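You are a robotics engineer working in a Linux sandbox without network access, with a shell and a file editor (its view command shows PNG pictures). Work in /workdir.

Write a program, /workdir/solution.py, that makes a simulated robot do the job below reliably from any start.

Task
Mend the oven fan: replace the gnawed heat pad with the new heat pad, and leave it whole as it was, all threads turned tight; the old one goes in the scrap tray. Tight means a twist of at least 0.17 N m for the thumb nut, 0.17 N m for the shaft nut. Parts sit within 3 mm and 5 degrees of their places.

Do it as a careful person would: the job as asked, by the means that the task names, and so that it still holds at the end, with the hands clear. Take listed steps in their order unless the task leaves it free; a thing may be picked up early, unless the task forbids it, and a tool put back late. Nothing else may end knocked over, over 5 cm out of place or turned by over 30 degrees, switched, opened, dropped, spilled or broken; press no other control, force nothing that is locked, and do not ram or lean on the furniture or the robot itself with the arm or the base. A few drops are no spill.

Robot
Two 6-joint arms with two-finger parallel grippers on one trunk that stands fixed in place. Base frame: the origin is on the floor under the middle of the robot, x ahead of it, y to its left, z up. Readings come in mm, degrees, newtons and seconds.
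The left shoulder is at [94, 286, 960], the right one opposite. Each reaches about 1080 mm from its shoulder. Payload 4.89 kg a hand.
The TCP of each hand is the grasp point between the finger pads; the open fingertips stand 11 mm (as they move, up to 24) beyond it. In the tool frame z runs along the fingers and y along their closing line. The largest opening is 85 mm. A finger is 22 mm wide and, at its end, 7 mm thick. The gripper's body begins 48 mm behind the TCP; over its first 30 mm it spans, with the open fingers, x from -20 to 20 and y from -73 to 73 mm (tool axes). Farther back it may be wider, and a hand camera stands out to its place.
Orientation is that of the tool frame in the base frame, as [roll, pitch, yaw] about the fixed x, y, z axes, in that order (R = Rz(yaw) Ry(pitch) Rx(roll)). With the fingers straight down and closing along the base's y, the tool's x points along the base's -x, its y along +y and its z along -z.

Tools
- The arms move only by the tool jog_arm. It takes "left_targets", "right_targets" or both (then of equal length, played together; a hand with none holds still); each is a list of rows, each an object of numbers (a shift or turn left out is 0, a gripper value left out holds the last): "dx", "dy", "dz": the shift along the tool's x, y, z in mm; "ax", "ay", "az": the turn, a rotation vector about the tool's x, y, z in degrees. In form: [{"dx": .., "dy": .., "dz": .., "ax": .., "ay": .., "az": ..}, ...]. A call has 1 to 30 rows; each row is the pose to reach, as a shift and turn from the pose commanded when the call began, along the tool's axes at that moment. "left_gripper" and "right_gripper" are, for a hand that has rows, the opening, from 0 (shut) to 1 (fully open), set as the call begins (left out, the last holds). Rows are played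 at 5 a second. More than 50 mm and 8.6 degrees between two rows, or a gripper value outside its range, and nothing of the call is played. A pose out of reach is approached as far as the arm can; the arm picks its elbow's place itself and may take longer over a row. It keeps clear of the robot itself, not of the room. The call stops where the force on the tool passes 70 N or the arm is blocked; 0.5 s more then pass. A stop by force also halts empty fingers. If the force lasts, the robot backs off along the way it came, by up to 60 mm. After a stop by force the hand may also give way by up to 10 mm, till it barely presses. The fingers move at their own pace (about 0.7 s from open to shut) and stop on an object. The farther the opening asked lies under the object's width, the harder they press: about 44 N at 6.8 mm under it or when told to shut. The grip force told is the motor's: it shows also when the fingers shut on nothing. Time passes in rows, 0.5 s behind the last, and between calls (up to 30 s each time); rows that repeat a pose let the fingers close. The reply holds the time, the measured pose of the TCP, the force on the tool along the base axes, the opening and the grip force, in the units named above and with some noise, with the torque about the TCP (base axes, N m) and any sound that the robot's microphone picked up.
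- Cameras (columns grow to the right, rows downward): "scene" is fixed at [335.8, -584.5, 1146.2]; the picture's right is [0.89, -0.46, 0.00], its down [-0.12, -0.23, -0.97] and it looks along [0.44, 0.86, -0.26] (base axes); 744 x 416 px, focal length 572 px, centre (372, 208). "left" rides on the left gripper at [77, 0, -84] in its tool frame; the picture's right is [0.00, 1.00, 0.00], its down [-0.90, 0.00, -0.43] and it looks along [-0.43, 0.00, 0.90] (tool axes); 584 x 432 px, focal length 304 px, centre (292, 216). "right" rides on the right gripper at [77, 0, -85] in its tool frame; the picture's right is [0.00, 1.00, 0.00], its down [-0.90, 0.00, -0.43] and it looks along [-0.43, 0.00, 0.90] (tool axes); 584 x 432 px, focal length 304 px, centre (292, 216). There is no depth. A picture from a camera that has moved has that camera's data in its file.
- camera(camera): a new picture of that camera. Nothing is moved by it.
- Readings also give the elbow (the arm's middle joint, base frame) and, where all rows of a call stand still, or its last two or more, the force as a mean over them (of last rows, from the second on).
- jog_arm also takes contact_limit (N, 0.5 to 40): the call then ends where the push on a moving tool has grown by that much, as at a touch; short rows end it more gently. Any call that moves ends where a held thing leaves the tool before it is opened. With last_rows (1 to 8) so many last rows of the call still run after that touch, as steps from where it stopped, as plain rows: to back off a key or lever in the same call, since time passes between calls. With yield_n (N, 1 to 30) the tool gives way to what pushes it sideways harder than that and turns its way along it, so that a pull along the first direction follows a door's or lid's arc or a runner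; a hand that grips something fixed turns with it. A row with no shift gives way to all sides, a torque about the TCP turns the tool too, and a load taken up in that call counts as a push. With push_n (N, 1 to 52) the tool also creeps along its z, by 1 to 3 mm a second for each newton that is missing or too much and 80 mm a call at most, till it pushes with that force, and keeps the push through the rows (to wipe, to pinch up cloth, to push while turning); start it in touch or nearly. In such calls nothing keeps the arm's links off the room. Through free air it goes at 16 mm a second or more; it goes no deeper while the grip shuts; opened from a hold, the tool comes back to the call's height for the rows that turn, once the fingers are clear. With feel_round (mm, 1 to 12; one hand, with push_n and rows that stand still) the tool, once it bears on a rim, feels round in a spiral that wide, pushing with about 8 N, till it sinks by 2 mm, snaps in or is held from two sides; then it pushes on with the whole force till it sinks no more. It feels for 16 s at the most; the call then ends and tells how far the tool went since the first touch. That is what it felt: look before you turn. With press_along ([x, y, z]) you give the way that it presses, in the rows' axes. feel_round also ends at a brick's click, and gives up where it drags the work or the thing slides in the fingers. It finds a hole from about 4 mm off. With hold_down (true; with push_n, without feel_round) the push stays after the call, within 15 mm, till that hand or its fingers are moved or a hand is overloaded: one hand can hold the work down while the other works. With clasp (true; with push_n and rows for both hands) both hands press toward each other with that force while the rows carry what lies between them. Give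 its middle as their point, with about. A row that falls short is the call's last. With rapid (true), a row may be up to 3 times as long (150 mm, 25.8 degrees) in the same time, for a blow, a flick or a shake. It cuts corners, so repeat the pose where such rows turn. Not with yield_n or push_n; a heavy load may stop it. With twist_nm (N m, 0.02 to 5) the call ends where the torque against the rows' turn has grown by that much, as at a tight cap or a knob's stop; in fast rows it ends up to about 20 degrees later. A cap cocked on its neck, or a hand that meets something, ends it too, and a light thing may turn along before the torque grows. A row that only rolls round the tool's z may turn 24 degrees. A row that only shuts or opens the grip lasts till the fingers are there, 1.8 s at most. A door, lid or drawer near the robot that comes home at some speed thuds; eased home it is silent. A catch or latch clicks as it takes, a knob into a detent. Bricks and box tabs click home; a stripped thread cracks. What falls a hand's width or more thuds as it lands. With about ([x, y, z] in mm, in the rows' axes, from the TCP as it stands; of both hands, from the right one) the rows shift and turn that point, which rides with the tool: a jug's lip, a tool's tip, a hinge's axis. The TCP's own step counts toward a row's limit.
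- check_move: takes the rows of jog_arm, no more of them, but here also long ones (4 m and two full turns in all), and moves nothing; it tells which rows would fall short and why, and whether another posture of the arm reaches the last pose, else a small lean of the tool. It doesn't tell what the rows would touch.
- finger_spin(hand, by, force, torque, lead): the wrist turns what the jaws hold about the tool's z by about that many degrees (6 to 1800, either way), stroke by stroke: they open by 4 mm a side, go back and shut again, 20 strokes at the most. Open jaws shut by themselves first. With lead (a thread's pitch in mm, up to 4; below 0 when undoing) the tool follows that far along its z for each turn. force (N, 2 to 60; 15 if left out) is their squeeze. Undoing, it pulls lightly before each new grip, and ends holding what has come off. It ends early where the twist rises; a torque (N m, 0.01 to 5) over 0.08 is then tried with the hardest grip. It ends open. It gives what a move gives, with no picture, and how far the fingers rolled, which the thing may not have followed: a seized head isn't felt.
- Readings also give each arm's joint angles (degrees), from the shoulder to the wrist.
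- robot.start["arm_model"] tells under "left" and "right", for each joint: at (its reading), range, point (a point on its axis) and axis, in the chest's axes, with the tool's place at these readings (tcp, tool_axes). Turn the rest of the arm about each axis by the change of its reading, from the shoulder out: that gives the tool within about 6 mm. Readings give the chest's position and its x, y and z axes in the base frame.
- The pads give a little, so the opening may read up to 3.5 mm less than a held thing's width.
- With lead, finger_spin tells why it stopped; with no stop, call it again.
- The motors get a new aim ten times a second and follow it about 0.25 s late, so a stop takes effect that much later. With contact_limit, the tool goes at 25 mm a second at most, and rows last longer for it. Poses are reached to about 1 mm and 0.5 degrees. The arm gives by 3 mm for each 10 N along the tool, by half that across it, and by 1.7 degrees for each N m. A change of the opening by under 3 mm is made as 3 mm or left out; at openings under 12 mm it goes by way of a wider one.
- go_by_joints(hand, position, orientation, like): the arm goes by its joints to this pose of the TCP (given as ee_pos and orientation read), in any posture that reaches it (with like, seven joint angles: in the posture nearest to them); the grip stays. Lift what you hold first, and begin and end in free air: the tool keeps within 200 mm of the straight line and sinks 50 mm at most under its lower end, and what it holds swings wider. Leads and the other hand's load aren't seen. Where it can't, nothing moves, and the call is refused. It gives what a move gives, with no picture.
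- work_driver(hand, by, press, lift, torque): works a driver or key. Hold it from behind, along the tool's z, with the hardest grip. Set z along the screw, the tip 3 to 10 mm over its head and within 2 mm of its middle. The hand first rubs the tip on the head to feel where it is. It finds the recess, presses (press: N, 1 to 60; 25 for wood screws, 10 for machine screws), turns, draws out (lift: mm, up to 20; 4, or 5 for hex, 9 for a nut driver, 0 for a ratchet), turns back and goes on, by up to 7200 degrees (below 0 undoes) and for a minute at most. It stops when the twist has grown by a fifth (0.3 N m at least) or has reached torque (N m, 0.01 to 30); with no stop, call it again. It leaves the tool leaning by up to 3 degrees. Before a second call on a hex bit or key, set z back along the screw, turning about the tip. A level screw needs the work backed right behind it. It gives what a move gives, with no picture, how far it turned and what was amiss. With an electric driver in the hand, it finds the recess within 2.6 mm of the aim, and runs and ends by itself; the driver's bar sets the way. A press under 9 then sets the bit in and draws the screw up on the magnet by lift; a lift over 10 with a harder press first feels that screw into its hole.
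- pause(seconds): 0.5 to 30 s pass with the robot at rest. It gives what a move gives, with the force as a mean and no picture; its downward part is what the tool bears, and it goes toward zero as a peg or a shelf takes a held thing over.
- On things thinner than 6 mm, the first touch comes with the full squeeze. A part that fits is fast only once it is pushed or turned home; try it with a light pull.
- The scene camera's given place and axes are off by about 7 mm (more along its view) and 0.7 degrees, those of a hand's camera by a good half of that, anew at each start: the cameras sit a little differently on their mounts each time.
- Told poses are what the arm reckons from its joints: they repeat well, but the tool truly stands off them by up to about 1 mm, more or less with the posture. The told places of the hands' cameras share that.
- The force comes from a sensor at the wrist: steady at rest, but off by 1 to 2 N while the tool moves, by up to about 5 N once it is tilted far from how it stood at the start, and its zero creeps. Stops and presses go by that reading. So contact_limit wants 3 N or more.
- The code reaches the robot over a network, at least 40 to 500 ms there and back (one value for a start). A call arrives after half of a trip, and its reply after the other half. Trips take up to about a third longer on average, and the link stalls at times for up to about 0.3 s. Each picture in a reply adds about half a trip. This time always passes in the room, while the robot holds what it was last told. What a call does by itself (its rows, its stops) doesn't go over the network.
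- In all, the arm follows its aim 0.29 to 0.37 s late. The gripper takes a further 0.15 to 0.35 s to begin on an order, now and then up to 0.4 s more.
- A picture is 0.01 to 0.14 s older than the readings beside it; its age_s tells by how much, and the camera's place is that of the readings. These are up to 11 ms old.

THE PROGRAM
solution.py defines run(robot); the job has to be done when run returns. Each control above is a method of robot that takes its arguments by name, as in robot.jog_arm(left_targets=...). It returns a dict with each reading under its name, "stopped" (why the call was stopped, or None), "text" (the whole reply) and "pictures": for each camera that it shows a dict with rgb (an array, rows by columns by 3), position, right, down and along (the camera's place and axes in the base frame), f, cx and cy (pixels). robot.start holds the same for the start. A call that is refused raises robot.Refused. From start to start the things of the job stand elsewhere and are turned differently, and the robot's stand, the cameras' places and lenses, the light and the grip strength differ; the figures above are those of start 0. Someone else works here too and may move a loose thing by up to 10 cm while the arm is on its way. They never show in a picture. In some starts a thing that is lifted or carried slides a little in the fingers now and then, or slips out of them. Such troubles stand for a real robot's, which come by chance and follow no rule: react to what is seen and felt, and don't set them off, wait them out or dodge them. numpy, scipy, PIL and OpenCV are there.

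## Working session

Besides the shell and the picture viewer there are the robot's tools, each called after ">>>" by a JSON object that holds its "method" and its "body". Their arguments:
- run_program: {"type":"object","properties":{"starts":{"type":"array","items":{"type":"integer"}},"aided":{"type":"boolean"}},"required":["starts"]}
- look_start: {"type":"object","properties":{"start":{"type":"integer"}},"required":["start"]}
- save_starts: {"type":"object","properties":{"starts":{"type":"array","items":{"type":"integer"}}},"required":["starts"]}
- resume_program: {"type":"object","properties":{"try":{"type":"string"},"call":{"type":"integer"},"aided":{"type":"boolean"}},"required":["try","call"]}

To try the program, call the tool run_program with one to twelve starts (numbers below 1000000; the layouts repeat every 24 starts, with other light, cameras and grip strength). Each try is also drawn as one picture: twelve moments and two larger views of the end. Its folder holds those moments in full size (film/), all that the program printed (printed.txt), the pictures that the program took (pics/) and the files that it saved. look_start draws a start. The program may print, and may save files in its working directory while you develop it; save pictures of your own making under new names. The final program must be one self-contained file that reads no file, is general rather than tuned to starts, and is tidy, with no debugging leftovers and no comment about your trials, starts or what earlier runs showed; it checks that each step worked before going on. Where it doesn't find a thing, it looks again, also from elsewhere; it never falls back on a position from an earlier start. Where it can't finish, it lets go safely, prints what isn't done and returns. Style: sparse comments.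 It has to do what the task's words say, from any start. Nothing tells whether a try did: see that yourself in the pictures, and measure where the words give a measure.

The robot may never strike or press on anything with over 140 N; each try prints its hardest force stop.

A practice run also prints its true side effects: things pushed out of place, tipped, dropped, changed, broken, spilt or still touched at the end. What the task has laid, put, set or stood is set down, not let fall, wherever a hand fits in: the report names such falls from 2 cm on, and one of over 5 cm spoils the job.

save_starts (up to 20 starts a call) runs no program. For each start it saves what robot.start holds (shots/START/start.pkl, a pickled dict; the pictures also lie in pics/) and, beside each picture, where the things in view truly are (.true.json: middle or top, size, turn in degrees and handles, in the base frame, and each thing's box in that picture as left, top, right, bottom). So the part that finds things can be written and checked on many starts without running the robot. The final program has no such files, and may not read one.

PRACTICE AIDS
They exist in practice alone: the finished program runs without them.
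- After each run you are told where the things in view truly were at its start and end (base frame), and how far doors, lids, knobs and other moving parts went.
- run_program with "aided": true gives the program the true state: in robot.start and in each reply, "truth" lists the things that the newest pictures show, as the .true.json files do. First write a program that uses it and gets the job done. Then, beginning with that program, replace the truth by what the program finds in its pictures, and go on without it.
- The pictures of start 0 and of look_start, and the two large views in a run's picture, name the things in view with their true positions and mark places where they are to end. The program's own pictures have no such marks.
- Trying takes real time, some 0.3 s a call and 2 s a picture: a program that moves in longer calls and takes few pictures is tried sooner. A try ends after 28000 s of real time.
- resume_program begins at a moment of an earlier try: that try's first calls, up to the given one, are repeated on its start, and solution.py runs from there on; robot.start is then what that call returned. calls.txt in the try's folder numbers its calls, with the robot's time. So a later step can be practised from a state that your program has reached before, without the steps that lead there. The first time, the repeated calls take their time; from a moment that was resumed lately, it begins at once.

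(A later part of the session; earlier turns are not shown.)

View /workdir/m.png

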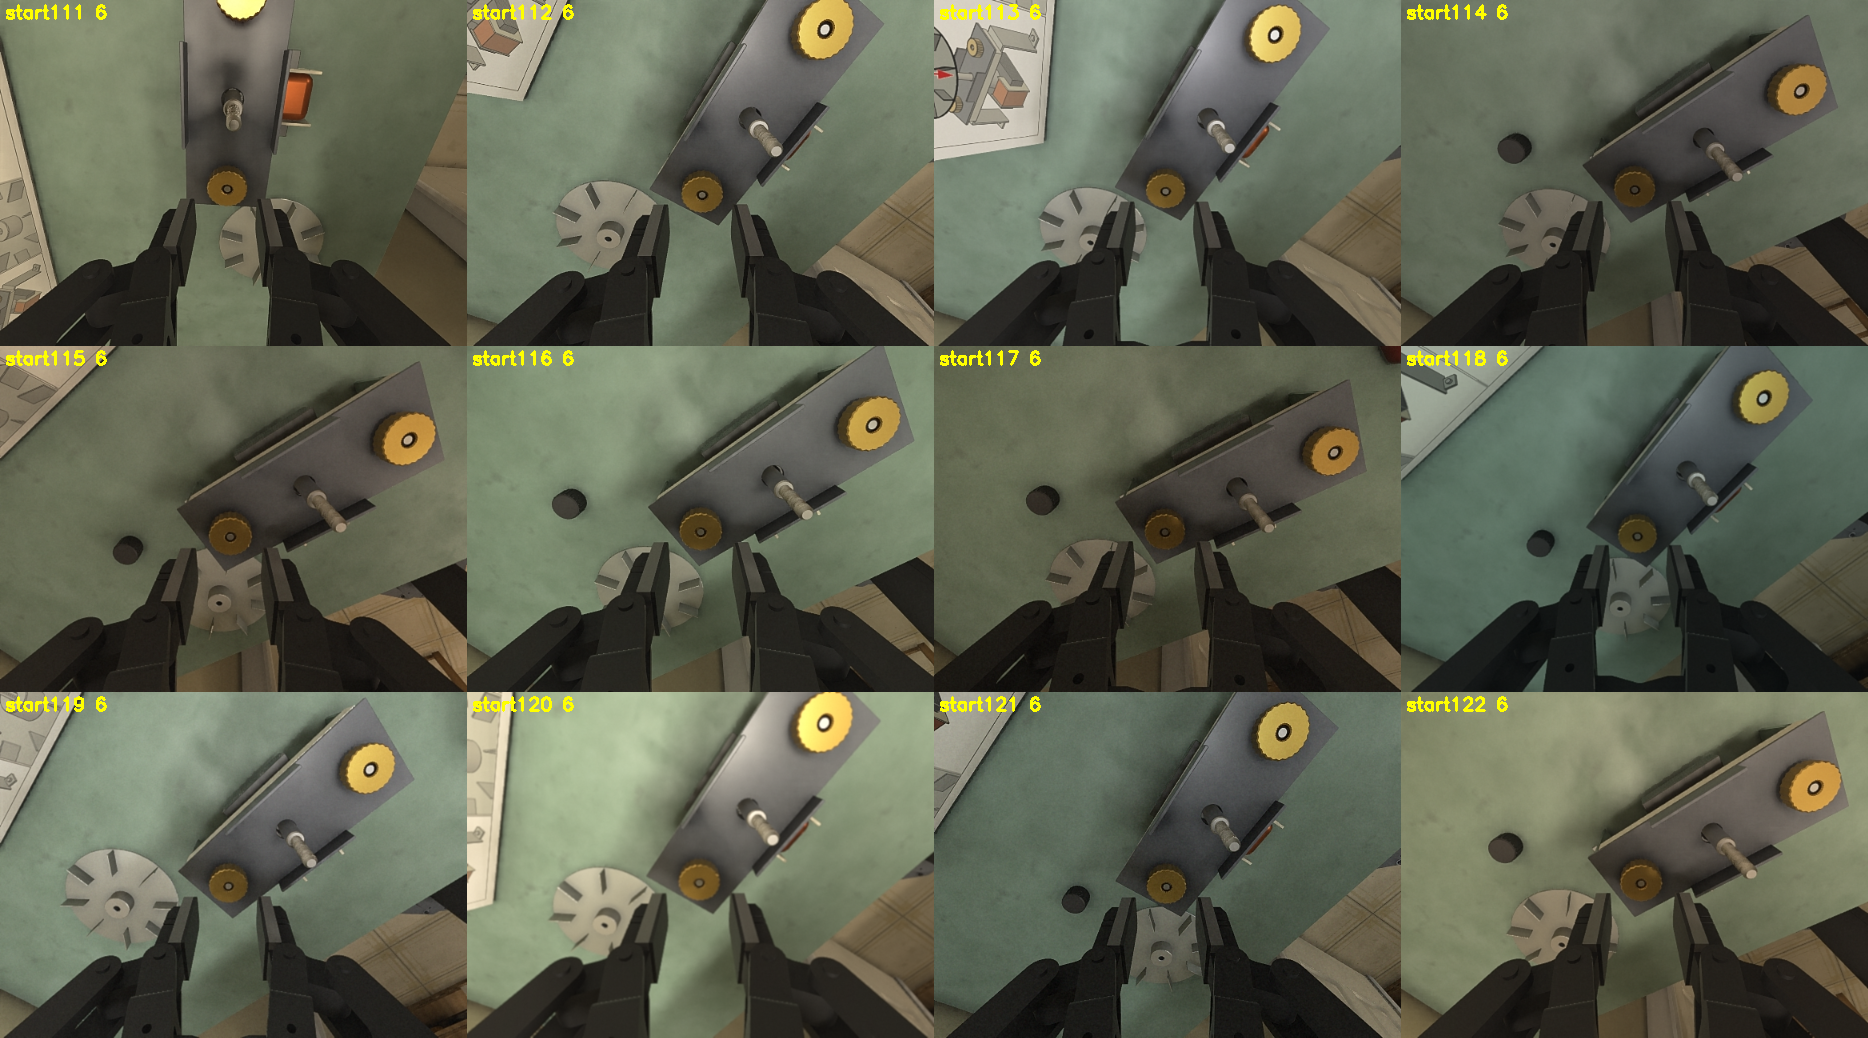

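>>> {"method": "run_program", "body": {"starts": [480003,480005,480006,480008,480009,480011,480012,480013,480014,480004,480007,480010]}}

```text
start 480003: the program ran to its end; ended at 1335 s after 608 calls; force stops 0; side effects: none; picture: runs/042_start480003/film.png
truly, at the start (base frame, mm): new heat pad middle [769.0, -121.0, 746.0], turned 39.0 degrees; clamp plate middle [894.0, -121.0, 831.0], turned -135.0 degrees; fan impeller middle [894.0, -121.0, 859.0], turned -135.0 degrees; thumb nut middle [858.0, -158.0, 833.0], turned -135.0 degrees; shaft nut middle [894.0, -121.0, 877.0], turned -135.0 degrees; gnawed heat pad middle [894.0, -121.0, 816.0], turned -135.0 degrees; scrap tray top [827.0, -271.0, 744.0], turned -163.0 degrees
truly, at the end (base frame, mm): new heat pad middle [895.0, -121.0, 816.0], turned 45.0 degrees; clamp plate middle [895.0, -121.0, 831.0], turned -135.0 degrees; fan impeller middle [895.0, -121.0, 859.0], turned -135.0 degrees; thumb nut middle [858.0, -158.0, 833.0], turned 59.0 degrees; shaft nut middle [894.0, -121.0, 877.0], turned 73.0 degrees; gnawed heat pad middle [826.0, -271.0, 750.0], turned -163.0 degrees; scrap tray top [827.0, -271.0, 744.0], turned -163.0 degrees; scrap tray middle [827.0, -271.0, 752.0], turned -163.0 degrees
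The thumb nut is tight at 0.29 N m.
The thumb nut is tight at 0.32 N m.
The shaft nut is tight at 0.29 N m.
The heat pad is replaced and the fan is whole again.

start 480005: the program ran to its end; ended at 1137 s after 487 calls; force stops 0; side effects: none; picture: runs/042_start480005/film.png
truly, at the start (base frame, mm): new heat pad middle [709.0, 43.0, 746.0], turned 53.0 degrees; clamp plate middle [818.0, 347.0, 831.0], turned -90.0 degrees; fan impeller middle [818.0, 347.0, 859.0], turned -90.0 degrees; thumb nut middle [818.0, 399.0, 833.0], turned -90.0 degrees; thumb nut middle [818.0, 295.0, 833.0], turned -90.0 degrees; shaft nut middle [818.0, 347.0, 877.0], turned -90.0 degrees; gnawed heat pad middle [818.0, 347.0, 816.0], turned -90.0 degrees; scrap tray top [854.0, 131.0, 744.0], turned -85.0 degrees
truly, at the end (base frame, mm): new heat pad middle [819.0, 347.0, 816.0], turned 90.0 degrees; clamp plate middle [818.0, 347.0, 831.0], turned -90.0 degrees; fan impeller middle [818.0, 347.0, 859.0], turned -90.0 degrees; thumb nut middle [818.0, 295.0, 833.0], turned 62.0 degrees; shaft nut middle [818.0, 347.0, 877.0], turned 127.0 degrees; gnawed heat pad middle [852.0, 132.0, 750.0], turned -85.0 degrees; scrap tray top [854.0, 131.0, 744.0], turned -85.0 degrees; scrap tray middle [854.0, 131.0, 752.0], turned -85.0 degrees
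The thumb nut is tight at 0.30 N m.
Trying again: the thumb nut slipped out of the fingers.
The thumb nut is tight at 0.33 N m.
The shaft nut is tight at 0.28 N m.
The heat pad is replaced and the fan is whole again.

start 480006: the program ran to its end; ended at 975 s after 464 calls; force stops 0; side effects: none; picture: runs/042_start480006/film.png
truly, at the start (base frame, mm): new heat pad middle [727.0, -41.0, 746.0], turned 40.0 degrees; clamp plate middle [818.0, 247.0, 831.0], turned -90.0 degrees; fan impeller middle [818.0, 247.0, 859.0], turned -90.0 degrees; thumb nut middle [818.0, 299.0, 833.0], turned -90.0 degrees; thumb nut middle [818.0, 195.0, 833.0], turned -90.0 degrees; shaft nut middle [818.0, 247.0, 877.0], turned -90.0 degrees; gnawed heat pad middle [818.0, 247.0, 816.0], turned -90.0 degrees; scrap tray top [912.0, 83.0, 744.0], turned -98.0 degrees
truly, at the end (base frame, mm): new heat pad middle [819.0, 247.0, 816.0], turned 90.0 degrees; clamp plate middle [818.0, 247.0, 831.0], turned -90.0 degrees; fan impeller middle [818.0, 247.0, 859.0], turned -90.0 degrees; thumb nut middle [818.0, 195.0, 833.0], turned 135.0 degrees; shaft nut middle [818.0, 247.0, 877.0], turned 152.0 degrees; gnawed heat pad middle [913.0, 84.0, 750.0], turned -99.0 degrees; scrap tray top [912.0, 83.0, 744.0], turned -98.0 degrees; scrap tray middle [912.0, 83.0, 752.0], turned -98.0 degrees
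The thumb nut is tight at 0.35 N m.
The thumb nut is tight at 0.34 N m.
The shaft nut is tight at 0.29 N m.
The heat pad is replaced and the fan is whole again.

start 480008: the program ran to its end; ended at 1088 s after 494 calls; force stops 0; side effects: none; picture: runs/042_start480008/film.png
truly, at the start (base frame, mm): new heat pad middle [710.0, -12.0, 746.0], turned -46.0 degrees; clamp plate middle [818.0, 297.0, 831.0], turned -90.0 degrees; fan impeller middle [818.0, 297.0, 859.0], turned -90.0 degrees; thumb nut middle [818.0, 245.0, 833.0], turned -90.0 degrees; shaft nut middle [818.0, 297.0, 877.0], turned -90.0 degrees; gnawed heat pad middle [818.0, 297.0, 816.0], turned -90.0 degrees; scrap tray top [887.0, 21.0, 744.0], turned -111.0 degrees
truly, at the end (base frame, mm): new heat pad middle [818.0, 297.0, 816.0], turned -90.0 degrees; clamp plate middle [818.0, 297.0, 831.0], turned -90.0 degrees; fan impeller middle [818.0, 297.0, 859.0], turned -90.0 degrees; thumb nut middle [818.0, 245.0, 833.0], turned 129.0 degrees; shaft nut middle [818.0, 297.0, 877.0], turned -103.0 degrees; gnawed heat pad middle [887.0, 29.0, 750.0], turned -111.0 degrees; scrap tray top [887.0, 21.0, 744.0], turned -111.0 degrees
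The thumb nut is tight at 0.29 N m.
The thumb nut is tight at 0.38 N m.
The shaft nut is tight at 0.35 N m.
The heat pad is replaced and the fan is whole again.

start 480009: the program ran to its end; ended at 1128 s after 462 calls; force stops 0; side effects: none; picture: runs/042_start480009/film.png
truly, at the start (base frame, mm): new heat pad middle [800.0, 72.0, 746.0], turned 68.0 degrees; clamp plate middle [918.0, 347.0, 831.0], turned -90.0 degrees; fan impeller middle [918.0, 347.0, 859.0], turned -90.0 degrees; thumb nut middle [918.0, 399.0, 833.0], turned -90.0 degrees; thumb nut middle [918.0, 295.0, 833.0], turned -90.0 degrees; shaft nut middle [918.0, 347.0, 877.0], turned -90.0 degrees; gnawed heat pad middle [918.0, 347.0, 816.0], turned -90.0 degrees; scrap tray top [930.0, 76.0, 744.0], turned -93.0 degrees
truly, at the end (base frame, mm): new heat pad middle [919.0, 347.0, 816.0], turned 90.0 degrees; clamp plate middle [919.0, 347.0, 831.0], turned -90.0 degrees; fan impeller middle [918.0, 347.0, 859.0], turned -90.0 degrees; thumb nut middle [918.0, 295.0, 833.0], turned 106.0 degrees; shaft nut middle [918.0, 347.0, 877.0], turned 112.0 degrees; gnawed heat pad middle [927.0, 84.0, 750.0], turned -93.0 degrees; scrap tray top [930.0, 76.0, 744.0], turned -93.0 degrees; scrap tray middle [930.0, 76.0, 752.0], turned -93.0 degrees
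The thumb nut is tight at 0.30 N m.
The thumb nut is tight at 0.37 N m.
The shaft nut is tight at 0.44 N m.
The heat pad is replaced and the fan is whole again.

start 480011: the program ran to its end; ended at 1030 s after 458 calls; force stops 0; side effects: none; picture: runs/042_start480011/film.png
truly, at the start (base frame, mm): new heat pad middle [708.0, 194.0, 746.0], turned -65.0 degrees; clamp plate middle [818.0, 247.0, 831.0], turned -90.0 degrees; fan impeller middle [818.0, 247.0, 859.0], turned -90.0 degrees; thumb nut middle [818.0, 299.0, 833.0], turned -90.0 degrees; thumb nut middle [818.0, 195.0, 833.0], turned -90.0 degrees; shaft nut middle [818.0, 247.0, 877.0], turned -90.0 degrees; gnawed heat pad middle [818.0, 247.0, 816.0], turned -90.0 degrees; scrap tray top [827.0, -45.0, 744.0], turned -86.0 degrees; scrap tray middle [827.0, -45.0, 752.0], turned -86.0 degrees
truly, at the end (base frame, mm): new heat pad middle [818.0, 247.0, 816.0], turned -90.0 degrees; clamp plate middle [818.0, 246.0, 831.0], turned -90.0 degrees; fan impeller middle [818.0, 247.0, 859.0], turned -90.0 degrees; thumb nut middle [818.0, 195.0, 833.0], turned 88.0 degrees; shaft nut middle [818.0, 247.0, 877.0], turned 124.0 degrees; gnawed heat pad middle [826.0, -45.0, 750.0], turned -86.0 degrees
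The thumb nut is tight at 0.33 N m.
The thumb nut is tight at 0.31 N m.
The shaft nut is tight at 0.36 N m.
The heat pad is replaced and the fan is whole again.

start 480012: the program ran to its end; ended at 1088 s after 517 calls; force stops 0; side effects: none; picture: runs/042_start480012/film.png
truly, at the start (base frame, mm): new heat pad middle [753.0, -7.0, 746.0], turned -68.0 degrees; clamp plate middle [868.0, 297.0, 831.0], turned -90.0 degrees; fan impeller middle [868.0, 297.0, 859.0], turned -90.0 degrees; thumb nut middle [868.0, 349.0, 833.0], turned -90.0 degrees; thumb nut middle [868.0, 245.0, 833.0], turned -90.0 degrees; shaft nut middle [868.0, 297.0, 877.0], turned -90.0 degrees; gnawed heat pad middle [868.0, 297.0, 816.0], turned -90.0 degrees; scrap tray top [929.0, 14.0, 744.0], turned -107.0 degrees
truly, at the end (base frame, mm): new heat pad middle [867.0, 296.0, 816.0], turned -90.0 degrees; clamp plate middle [868.0, 296.0, 831.0], turned -90.0 degrees; fan impeller middle [868.0, 297.0, 859.0], turned -90.0 degrees; thumb nut middle [868.0, 245.0, 833.0], turned 131.0 degrees; shaft nut middle [868.0, 297.0, 877.0], turned 106.0 degrees; gnawed heat pad middle [930.0, 21.0, 750.0], turned -108.0 degrees
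Trying again: the gnawed pad slipped out of the fingers.
Trying again: the gnawed pad slipped out of the fingers.
The thumb nut is tight at 0.30 N m.
The thumb nut is tight at 0.34 N m.
The shaft nut is tight at 0.30 N m.
The heat pad is replaced and the fan is whole again.

start 480013: the program ran to its end; ended at 1075 s after 467 calls; force stops 0; side effects: none; picture: runs/042_start480013/film.png
truly, at the start (base frame, mm): new heat pad middle [756.0, 203.0, 746.0], turned 3.0 degrees; clamp plate middle [868.0, 297.0, 831.0], turned -90.0 degrees; fan impeller middle [868.0, 297.0, 859.0], turned -90.0 degrees; thumb nut middle [868.0, 349.0, 833.0], turned -90.0 degrees; thumb nut middle [868.0, 245.0, 833.0], turned -90.0 degrees; shaft nut middle [868.0, 297.0, 877.0], turned -90.0 degrees; gnawed heat pad middle [868.0, 297.0, 816.0], turned -90.0 degrees; scrap tray top [782.0, 49.0, 744.0], turned -16.0 degrees
truly, at the end (base frame, mm): new heat pad middle [868.0, 297.0, 816.0], turned 90.0 degrees; clamp plate middle [868.0, 297.0, 831.0], turned -90.0 degrees; fan impeller middle [868.0, 297.0, 859.0], turned -90.0 degrees; thumb nut middle [868.0, 245.0, 833.0], turned 88.0 degrees; shaft nut middle [868.0, 297.0, 877.0], turned 106.0 degrees; gnawed heat pad middle [781.0, 50.0, 750.0], turned 164.0 degrees; scrap tray top [782.0, 49.0, 744.0], turned -16.0 degrees; scrap tray middle [782.0, 49.0, 752.0], turned -16.0 degrees
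The thumb nut is tight at 0.32 N m.
The thumb nut is tight at 0.30 N m.
The shaft nut is tight at 0.34 N m.
The heat pad is replaced and the fan is whole again.

start 480014: the program ran to its end; ended at 1113 s after 504 calls; force stops 0; side effects: none; picture: runs/042_start480014/film.png
truly, at the start (base frame, mm): new heat pad middle [748.0, 146.0, 746.0], turned 94.0 degrees; clamp plate middle [818.0, 297.0, 831.0], turned -90.0 degrees; fan impeller middle [818.0, 297.0, 859.0], turned -90.0 degrees; thumb nut middle [818.0, 349.0, 833.0], turned -90.0 degrees; thumb nut middle [818.0, 245.0, 833.0], turned -90.0 degrees; shaft nut middle [818.0, 297.0, 877.0], turned -90.0 degrees; gnawed heat pad middle [818.0, 297.0, 816.0], turned -90.0 degrees; scrap tray top [871.0, 67.0, 744.0], turned -90.0 degrees
truly, at the end (base frame, mm): new heat pad middle [818.0, 296.0, 816.0], turned 90.0 degrees; clamp plate middle [818.0, 297.0, 831.0], turned -90.0 degrees; fan impeller middle [818.0, 296.0, 859.0], turned -90.0 degrees; thumb nut middle [818.0, 245.0, 833.0], turned 40.0 degrees; shaft nut middle [818.0, 297.0, 877.0], turned 118.0 degrees; gnawed heat pad middle [871.0, 68.0, 750.0], turned -90.0 degrees; scrap tray top [871.0, 67.0, 744.0], turned -90.0 degrees; scrap tray middle [871.0, 67.0, 752.0], turned -90.0 degrees
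The thumb nut is tight at 0.31 N m.
The thumb nut is tight at 0.38 N m.
Trying again: the impeller slipped out of the fingers.
The shaft nut is tight at 0.42 N m.
The heat pad is replaced and the fan is whole again.

start 480004: the program ran to its end; ended at 1122 s after 494 calls; force stops 0; side effects: none; picture: runs/042_start480004/film.png
truly, at the start (base frame, mm): new heat pad middle [682.0, 175.0, 746.0], turned 84.0 degrees; clamp plate middle [818.0, 347.0, 831.0], turned -90.0 degrees; fan impeller middle [818.0, 347.0, 859.0], turned -90.0 degrees; thumb nut middle [818.0, 399.0, 833.0], turned -90.0 degrees; thumb nut middle [818.0, 295.0, 833.0], turned -90.0 degrees; shaft nut middle [818.0, 347.0, 877.0], turned -90.0 degrees; gnawed heat pad middle [818.0, 347.0, 816.0], turned -90.0 degrees; scrap tray top [855.0, 86.0, 744.0], turned -117.0 degrees
truly, at the end (base frame, mm): new heat pad middle [818.0, 347.0, 816.0], turned 90.0 degrees; clamp plate middle [819.0, 347.0, 831.0], turned -90.0 degrees; fan impeller middle [818.0, 347.0, 859.0], turned -90.0 degrees; thumb nut middle [818.0, 295.0, 833.0], turned 149.0 degrees; shaft nut middle [818.0, 347.0, 877.0], turned 101.0 degrees; gnawed heat pad middle [853.0, 86.0, 750.0], turned -117.0 degrees; scrap tray top [855.0, 86.0, 744.0], turned -117.0 degrees; scrap tray middle [855.0, 86.0, 752.0], turned -117.0 degrees
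The thumb nut is tight at 0.31 N m.
The thumb nut is tight at 0.30 N m.
Trying again: the impeller slipped out of the fingers.
The shaft nut is tight at 0.31 N m.
The heat pad is replaced and the fan is whole again.

start 480007: the program ran to its end; ended at 1157 s after 463 calls; force stops 0; side effects: none; picture: runs/042_start480007/film.png
truly, at the start (base frame, mm): new heat pad middle [767.0, 264.0, 746.0], turned -77.0 degrees; clamp plate middle [868.0, 347.0, 831.0], turned -90.0 degrees; fan impeller middle [868.0, 347.0, 859.0], turned -90.0 degrees; thumb nut middle [868.0, 295.0, 833.0], turned -90.0 degrees; shaft nut middle [868.0, 347.0, 877.0], turned -90.0 degrees; gnawed heat pad middle [868.0, 347.0, 816.0], turned -90.0 degrees; scrap tray top [955.0, 92.0, 744.0], turned -96.0 degrees
truly, at the end (base frame, mm): new heat pad middle [868.0, 347.0, 816.0], turned -90.0 degrees; clamp plate middle [868.0, 348.0, 831.0], turned -90.0 degrees; fan impeller middle [868.0, 347.0, 859.0], turned -90.0 degrees; thumb nut middle [868.0, 295.0, 833.0], turned 161.0 degrees; shaft nut middle [868.0, 347.0, 877.0], turned 99.0 degrees
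The thumb nut is tight at 0.31 N m.
The thumb nut is tight at 0.31 N m.
The shaft nut is tight at 0.34 N m.
The heat pad is replaced and the fan is whole again.

start 480010: the program ran to its end; ended at 1412 s after 520 calls; force stops 3, the hardest at 70 N; side effects: none; picture: runs/042_start480010/film.png
truly, at the start (base frame, mm): new heat pad middle [930.0, 418.0, 746.0], turned -80.0 degrees; clamp plate middle [868.0, 297.0, 831.0], turned -90.0 degrees; fan impeller middle [868.0, 297.0, 859.0], turned -90.0 degrees; thumb nut middle [868.0, 349.0, 833.0], turned -90.0 degrees; thumb nut middle [868.0, 245.0, 833.0], turned -90.0 degrees; shaft nut middle [868.0, 297.0, 877.0], turned -90.0 degrees; gnawed heat pad middle [868.0, 297.0, 816.0], turned -90.0 degrees; scrap tray top [814.0, 84.0, 744.0], turned -152.0 degrees; scrap tray middle [814.0, 84.0, 752.0], turned -152.0 degrees
truly, at the end (base frame, mm): new heat pad middle [868.0, 296.0, 816.0], turned -90.0 degrees; clamp plate middle [869.0, 297.0, 831.0], turned -90.0 degrees; fan impeller middle [748.0, 386.0, 749.0], turned -120.0 degrees; thumb nut middle [895.0, 351.0, 747.0], turned -32.0 degrees; thumb nut middle [868.0, 245.0, 833.0], turned 169.0 degrees; shaft nut middle [823.0, 462.0, 749.0], turned 60.0 degrees; gnawed heat pad middle [813.0, 85.0, 750.0], turned -152.0 degrees; scrap tray top [814.0, 84.0, 744.0], turned -152.0 degrees; scrap tray middle [814.0, 84.0, 752.0], turned -152.0 degrees
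The thumb nut is tight at 0.31 N m.
Trying again: the thumb nut slipped out of the fingers.
Stopped: the thumb nut could not be picked up. Not done: fit the thumb nut; fit the impeller; fit the shaft nut.
```

View /workdir/runs/042_start480010/film.png

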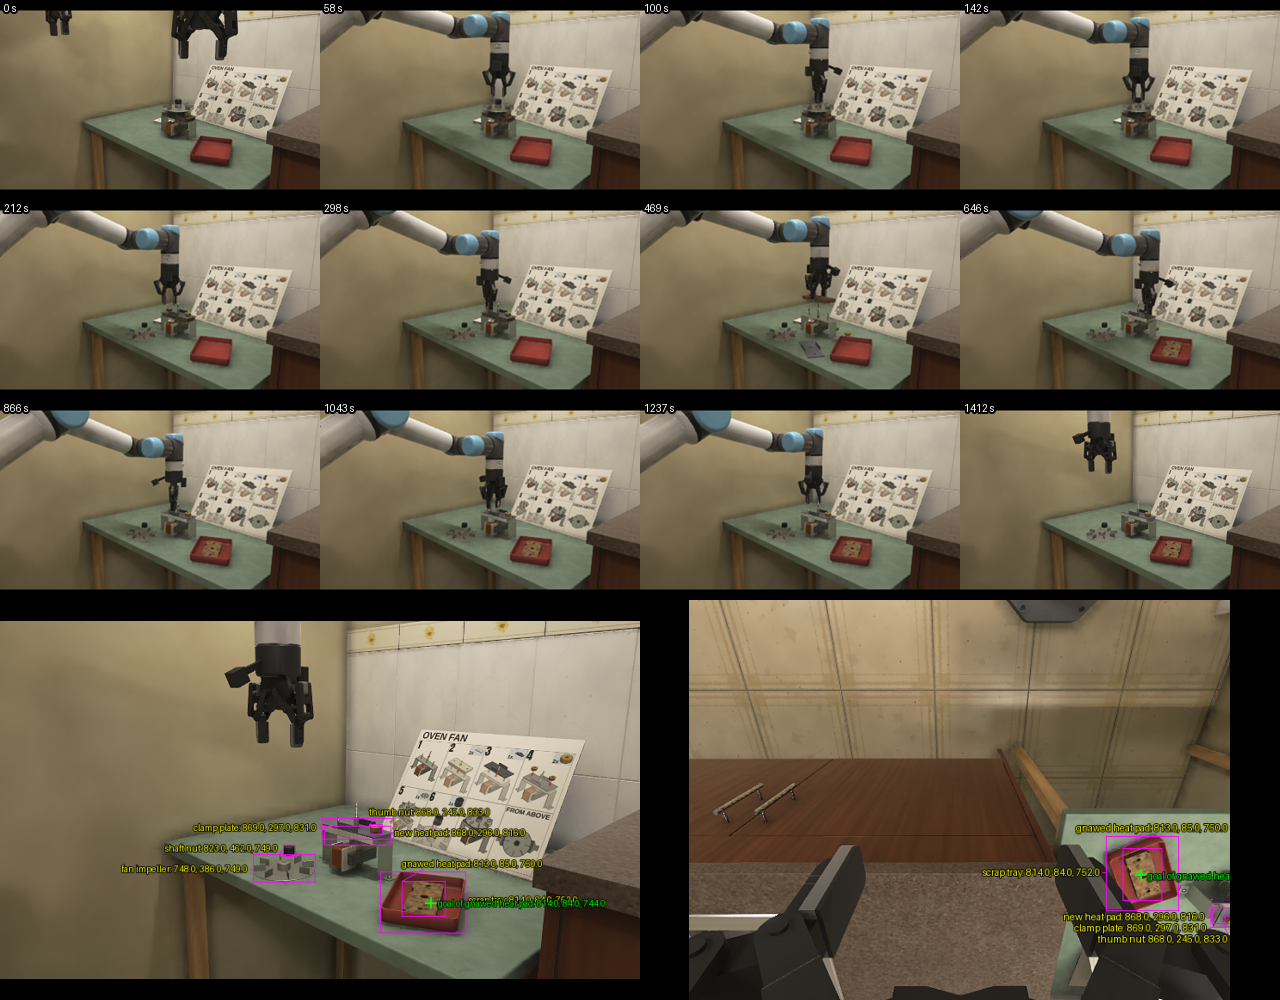

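```bash
cd /workdir; ls runs/042_start480010/pics/*.png | sed 's/.*\///' | sort -n | tr '\n' ' '; echo; tail -130 runs/042_start480010/calls.txt | tr '\n' ';'; cat sm.py; cat t9.py
```

```text
000_left.png 000_right.png 000_scene.png 002_left.png 006_left.png 009_left.png 011_left.png 013_left.png 016_left.png 018_left.png 021_left.png 023_left.png 025_left.png 028_left.png 030_left.png 032_left.png 084_left.png 087_left.png 092_left.png 095_left.png 097_left.png 099_left.png 102_left.png 105_left.png 111_left.png 113_left.png 116_left.png 118_left.png 165_left.png 167_left.png 172_left.png 217_left.png 219_left.png 225_left.png 227_left.png 229_left.png 231_left.png 233_left.png 237_left.png 242_left.png 244_left.png 246_left.png 248_left.png 250_left.png 254_left.png 256_left.png 261_left.png 262_left.png 264_left.png 267_left.png 269_left.png 271_left.png 274_left.png 278_left.png 284_left.png 286_left.png 288_left.png 290_left.png 292_left.png 295_left.png 301_left.png 303_left.png 305_left.png 307_left.png 309_left.png 312_left.png 380_left.png 382_left.png 384_left.png 386_left.png 388_left.png 395_left.png 397_left.png 399_left.png 401_left.png 403_left.png 405_left.png 408_left.png 410_left.png 415_left.png 417_left.png 419_left.png 421_left.png 423_left.png 425_left.png 427_left.png 429_left.png 432_left.png 436_left.png 438_left.png 440_left.png 442_left.png 444_left.png 446_left.png 448_left.png 450_left.png 457_left.png 461_left.png 463_left.png 465_left.png 468_left.png 470_left.png 472_left.png 474_left.png 476_left.png 482_left.png 486_left.png 489_left.png 491_left.png 494_left.png 496_left.png 498_left.png 500_left.png 502_left.png 506_left.png 510_left.png 513_left.png 515_left.png 517_left.png 519_left.png 521_left.png 523_left.png 525_left.png 532_left.png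 536_left.png 538_left.png 540_left.png 542_left.png 545_left.png 547_left.png 549_left.png 551_left.png 553_left.png 555_left.png 559_left.png 561_left.png 563_left.png 565_left.png 568_left.png 570_left.png 572_left.png 574_left.png 
391 876.8 s camera;392 881.2 s jog_arm;393 881.3 s camera;394 889.8 s jog_arm;395 889.9 s camera;396 893.5 s jog_arm;397 893.6 s camera;398 897.3 s jog_arm;399 897.3 s camera;400 901.0 s jog_arm;401 901.1 s camera;402 937.0 s jog_arm;403 939.8 s jog_arm;404 941.8 s jog_arm;405 969.4 s jog_arm;406 971.8 s jog_arm;407 971.9 s camera;408 975.1 s jog_arm;409 975.9 s jog_arm;410 977.2 s jog_arm;411 977.3 s camera;412 980.8 s jog_arm;413 980.8 s camera;414 985.3 s jog_arm;415 985.4 s camera;416 989.9 s jog_arm;417 989.9 s camera;418 998.7 s jog_arm;419 998.8 s camera;420 1002.4 s jog_arm;421 1002.5 s camera;422 1006.1 s jog_arm;423 1006.2 s camera;424 1009.9 s jog_arm;425 1009.9 s camera;426 1042.6 s jog_arm;427 1044.7 s jog_arm;428 1079.7 s jog_arm;429 1081.2 s jog_arm;430 1081.3 s camera;431 1082.4 s jog_arm;432 1083.3 s jog_arm;433 1084.2 s jog_arm;434 1084.2 s camera;435 1089.7 s jog_arm;436 1090.8 s jog_arm;437 1090.8 s camera;438 1095.4 s jog_arm;439 1095.4 s camera;440 1099.9 s jog_arm;441 1100.0 s camera;442 1109.4 s jog_arm;443 1109.5 s camera;444 1113.2 s jog_arm;445 1113.2 s camera;446 1116.9 s jog_arm;447 1117.0 s camera;448 1120.7 s jog_arm;449 1120.7 s camera;450 1156.8 s jog_arm;451 1159.1 s jog_arm;452 1159.2 s camera;453 1160.8 s jog_arm;454 1161.7 s jog_arm;455 1162.5 s jog_arm;456 1162.6 s camera;457 1169.0 s jog_arm;458 1170.9 s jog_arm;459 1171.0 s camera;460 1175.5 s jog_arm;461 1175.6 s camera;462 1180.1 s jog_arm;463 1180.1 s camera;464 1190.0 s jog_arm;465 1190.1 s camera;466 1193.8 s jog_arm;467 1193.8 s camera;468 1197.5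 s jog_arm;469 1197.6 s camera;470 1201.3 s jog_arm;471 1201.4 s camera;472 1237.3 s jog_arm;473 1241.0 s jog_arm;474 1242.9 s jog_arm;475 1277.9 s jog_arm;476 1280.2 s jog_arm;477 1280.3 s camera;478 1282.4 s jog_arm;479 1283.2 s jog_arm;480 1284.1 s jog_arm;481 1284.2 s camera;482 1287.2 s jog_arm;483 1287.2 s camera;484 1291.8 s jog_arm;485 1291.9 s camera;486 1296.4 s jog_arm;487 1296.5 s camera;488 1306.8 s jog_arm;489 1307.0 s camera;490 1310.7 s jog_arm;491 1310.8 s camera;492 1314.4 s jog_arm;493 1314.5 s camera;494 1318.2 s jog_arm;495 1318.3 s camera;496 1353.8 s jog_arm;497 1353.9 s camera;498 1357.1 s jog_arm;499 1357.1 s camera;500 1358.7 s jog_arm;501 1359.6 s jog_arm;502 1360.8 s jog_arm;503 1360.9 s camera;504 1366.3 s jog_arm;505 1366.4 s camera;506 1370.9 s jog_arm;507 1371.0 s camera;508 1375.4 s jog_arm;509 1375.5 s camera;510 1383.7 s jog_arm;511 1383.8 s camera;512 1387.5 s jog_arm;513 1387.5 s camera;514 1391.2 s jog_arm;515 1391.2 s camera;516 1394.9 s jog_arm;517 1395.0 s camera;518 1405.2 s jog_arm;519 1406.5 s jog_arm;520 1411.5 s jog_arm;from dv import *
# sm.py run cols scale idx... : saved views with the believed poses drawn in
sh=load(sys.argv[1]); cols=int(sys.argv[2]); sc=float(sys.argv[3]); idx=[]
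for a in sys.argv[4:]:
    idx+=list(range(len(sh)))[slice(*[int(x) if x else None for x in a.split(':')])] if ':' in a else [int(a)]
SH=[SHAFT_NUT,IMPELLER,THUMB_NUT,THUMB_NUT,PLATE,PAD,PAD,TRAY]; ims=[]
for i in idx or range(len(sh)):
    s=sh[i]; v=mkview(s); it=[]
    if os.environ.get('O') and s.get('held') is not None: it=[(SH[s['held']],v.tool@s['hold'])]
    ims.append(draw(v,it,sc,mask=False,text=f"{i} {s['tag']}"))
sheet(ims,cols)
# offline test of the finder on the drop experiments
import sys,re,json
exec(open('/workdir/dv.py').read().replace('[a-e]_*','[a-d]_*'))
_acc=Scene.accept
def _a2(self,part,found,least):
    self.found=found; return _acc(self,part,found,least)
Scene.accept=_a2
NAMES={'new pad':'new heat pad','gnawed pad':'gnawed heat pad','impeller':'fan impeller'}
def cases(run):
    for l in open(f'/workdir/runs/{run}/log.txt'):
        m=re.search(r'REST (.+?)([+-]52)? views (\d+) at (\S+) (\S+) (\S+)',l)
        if m: yield m[1],m[2],int(m[3]),frame(float(m[4]),float(m[5]),float(m[6]))
def scene_at(sh,i,n):
    sc=Scene(); f=sh[i]['fan']; sc.fan=f if f[0,1]<0 else f@frame(yaw=180)
    for k in range(2,i+n):
        if sh[k]['fan'] is None or k<10 and sh[k]['poses'][0] is None:
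            if k<2 or norm(sh[k]['p'][:2]-f[:2,3])>160: continue
            poses=sh[10]['poses'] if sh[10]['poses'][0] is not None else sh[11]['poses']
        else: poses=sh[k]['poses']
        for j,(p,q) in enumerate(zip(sc.parts,poses)): p.pose=None if j==sh[k]['held'] else q
        sc.chart(mkview(sh[k],sh[i]['mount']),k<16)
    for p in sc.parts: p.fitted=p.pose is not None and p.pose[2,3]>sc.bench+50
    return sc
if __name__=='__main__':
  ims=[]
  for run in sys.argv[2:]:
    only=None
    if ':' in run: run,only=run.split(':'); only=list(map(int,only.split(',')))
    sh=load(run+'/'); done={}
    for name,off,i,at in cases(run):
        sc=scene_at(sh,i,5)
        part=[p for p in sc.parts if p.name==name and (off is None or p.offset==float(off))][0]
        for j,q in done.items(): sc.parts[j].pose=q
        if only and i not in only:
            tr=[t for k in range(5) for t in (sh[i+k]['truth'] or []) if t['name']==NAMES.get(name,name) and 'centre' in t]
            if tr:
                t=min(tr,key=lambda t:norm(t['centre'][:2]-at[:2,3])); done[sc.parts.index(part)]=frame(*t['centre'][:2],t['foot_top_z'][0],t['yaw'])
            continue
        views=[mkview(sh[i+k]) for k in eval(sys.argv[1])]
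        t0=time.time(); ok=sc.identify(views,part,at); dt=time.time()-t0
        done[sc.parts.index(part)]=part.pose
        tr=[t for k in range(5) for t in (sh[i+k]['truth'] or []) if t['name']==NAMES.get(name,name) and 'centre' in t]
        s=''
        if ok:
            c=apply(part.pose,np.array([0,0,part.shape.corners[:,2].max()/2]))
            s=f'{c.round()} tilt {tilt_of(part.pose):.0f} yaw {yaw_of(part.pose):.0f}'
            if tr: t=min(tr,key=lambda t:norm(t['centre']-c)); s+=f"  | err {norm(t['centre']-c):.1f} T {t['centre']} t{t['tilt']} y{t['yaw']}"
            if only is None or i in only: ims.append(draw(views[len(views)//2],[(part.shape,part.pose)],2,(380,380),text=f'{run} {i}'))
        rs=sorted([(round(float(r),2),round(tilt_of(p)),round(norm((p-part.pose)[:3,3])) if ok else 0) for r,p in sc.found],reverse=True)
        print(run,i,name,ok,s,f'{dt:.1f}s',*rs[:5],flush=True)
  sheet(ims,5)
```

View /workdir/runs/042_start480007/film.png

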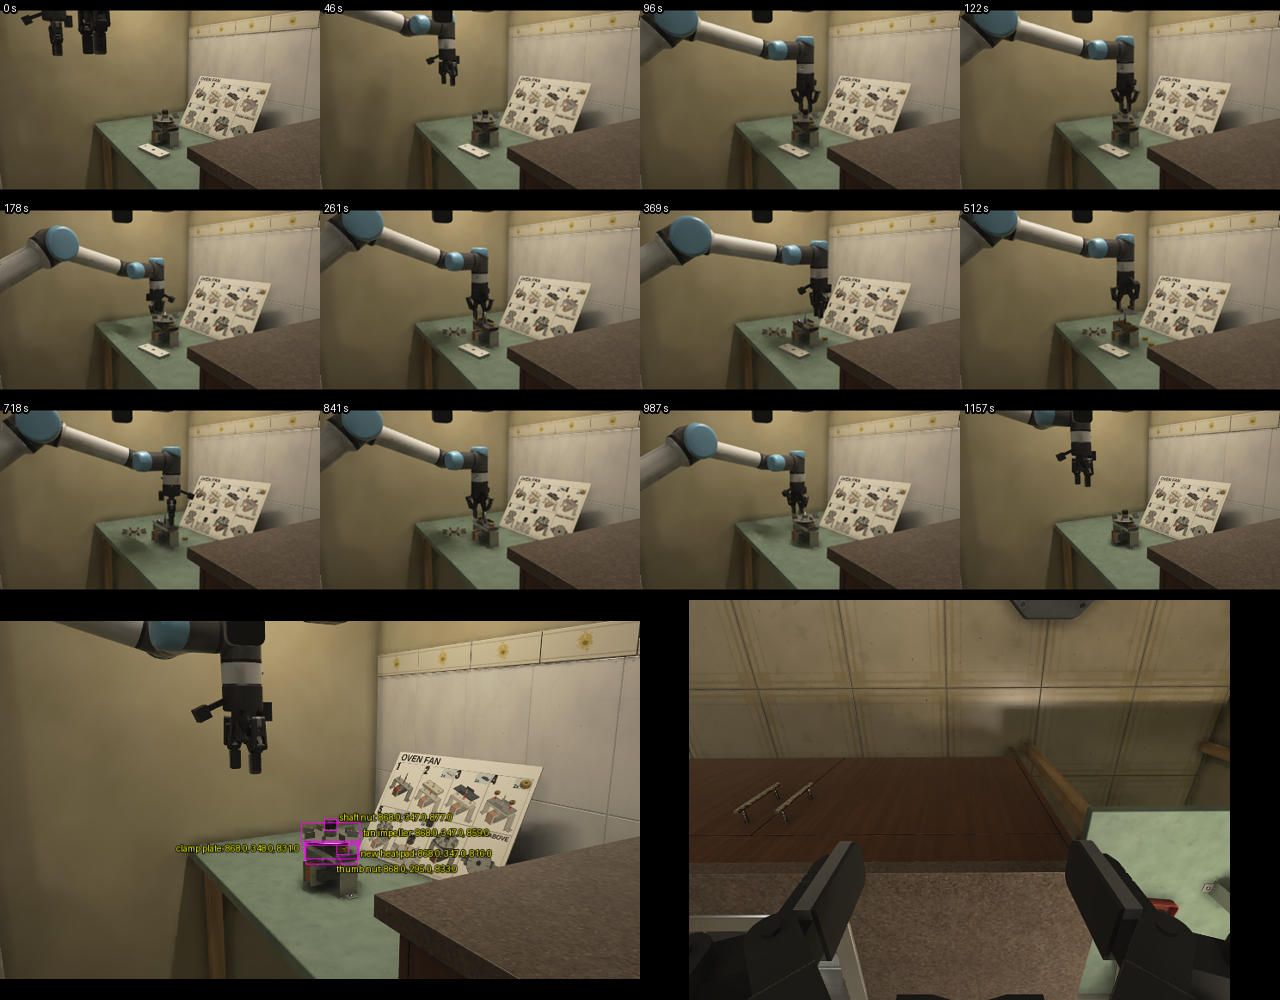

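```bash
cd /workdir && cat > pm.py <<'EOF'
import sys,glob,cv2,numpy as np
run,cols,sc=sys.argv[1],int(sys.argv[2]),float(sys.argv[3]); ims=[]
for n in sys.argv[4:]:
    p=glob.glob(f'/workdir/runs/{run}/pics/{int(n):03d}_*.png')[0]
    im=cv2.resize(cv2.imread(p),None,fx=sc,fy=sc); cv2.putText(im,n,(5,18),0,.6,(0,255,255),2); ims.append(im)
while len(ims)%cols: ims.append(ims[0]*0)
cv2.imwrite('/workdir/m.png',np.vstack([np.hstack(ims[i:i+cols]) for i in range(0,len(ims),cols)]))
EOF
ls runs/042_start480007/pics/*.png | sed 's/.*\///' | sort -n | tr '\n' ' '
python pm.py 042_start480010 5 0.66 384 386 388 395 397 399 401 403 405 408 410 415 417 427 429 432 436 457 461 482 486 506 510 532 536; cat runs/042_start480010/printed.txt
```

```text
000_left.png 000_right.png 000_scene.png 002_left.png 006_left.png 009_left.png 011_left.png 014_left.png 016_left.png 019_left.png 021_left.png 024_left.png 026_left.png 029_left.png 031_left.png 034_left.png 087_left.png 090_left.png 095_left.png 098_left.png 100_left.png 102_left.png 105_left.png 108_left.png 114_left.png 116_left.png 119_left.png 121_left.png 168_left.png 170_left.png 175_left.png 220_left.png 222_left.png 228_left.png 230_left.png 232_left.png 234_left.png 236_left.png 240_left.png 245_left.png 247_left.png 249_left.png 252_left.png 254_left.png 257_left.png 259_left.png 264_left.png 265_left.png 268_left.png 270_left.png 272_left.png 274_left.png 277_left.png 281_left.png 284_left.png 286_left.png 288_left.png 290_left.png 293_left.png 298_left.png 301_left.png 303_left.png 305_left.png 307_left.png 310_left.png 367_left.png 369_left.png 371_left.png 373_left.png 375_left.png 378_left.png 431_left.png 433_left.png 435_left.png 437_left.png 439_left.png 442_left.png 446_left.png 449_left.png 451_left.png 453_left.png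 455_left.png 458_left.png 514_left.png The thumb nut is tight at 0.31 N m.
Trying again: the thumb nut slipped out of the fingers.
Stopped: the thumb nut could not be picked up. Not done: fit the thumb nut; fit the impeller; fit the shaft nut.
```

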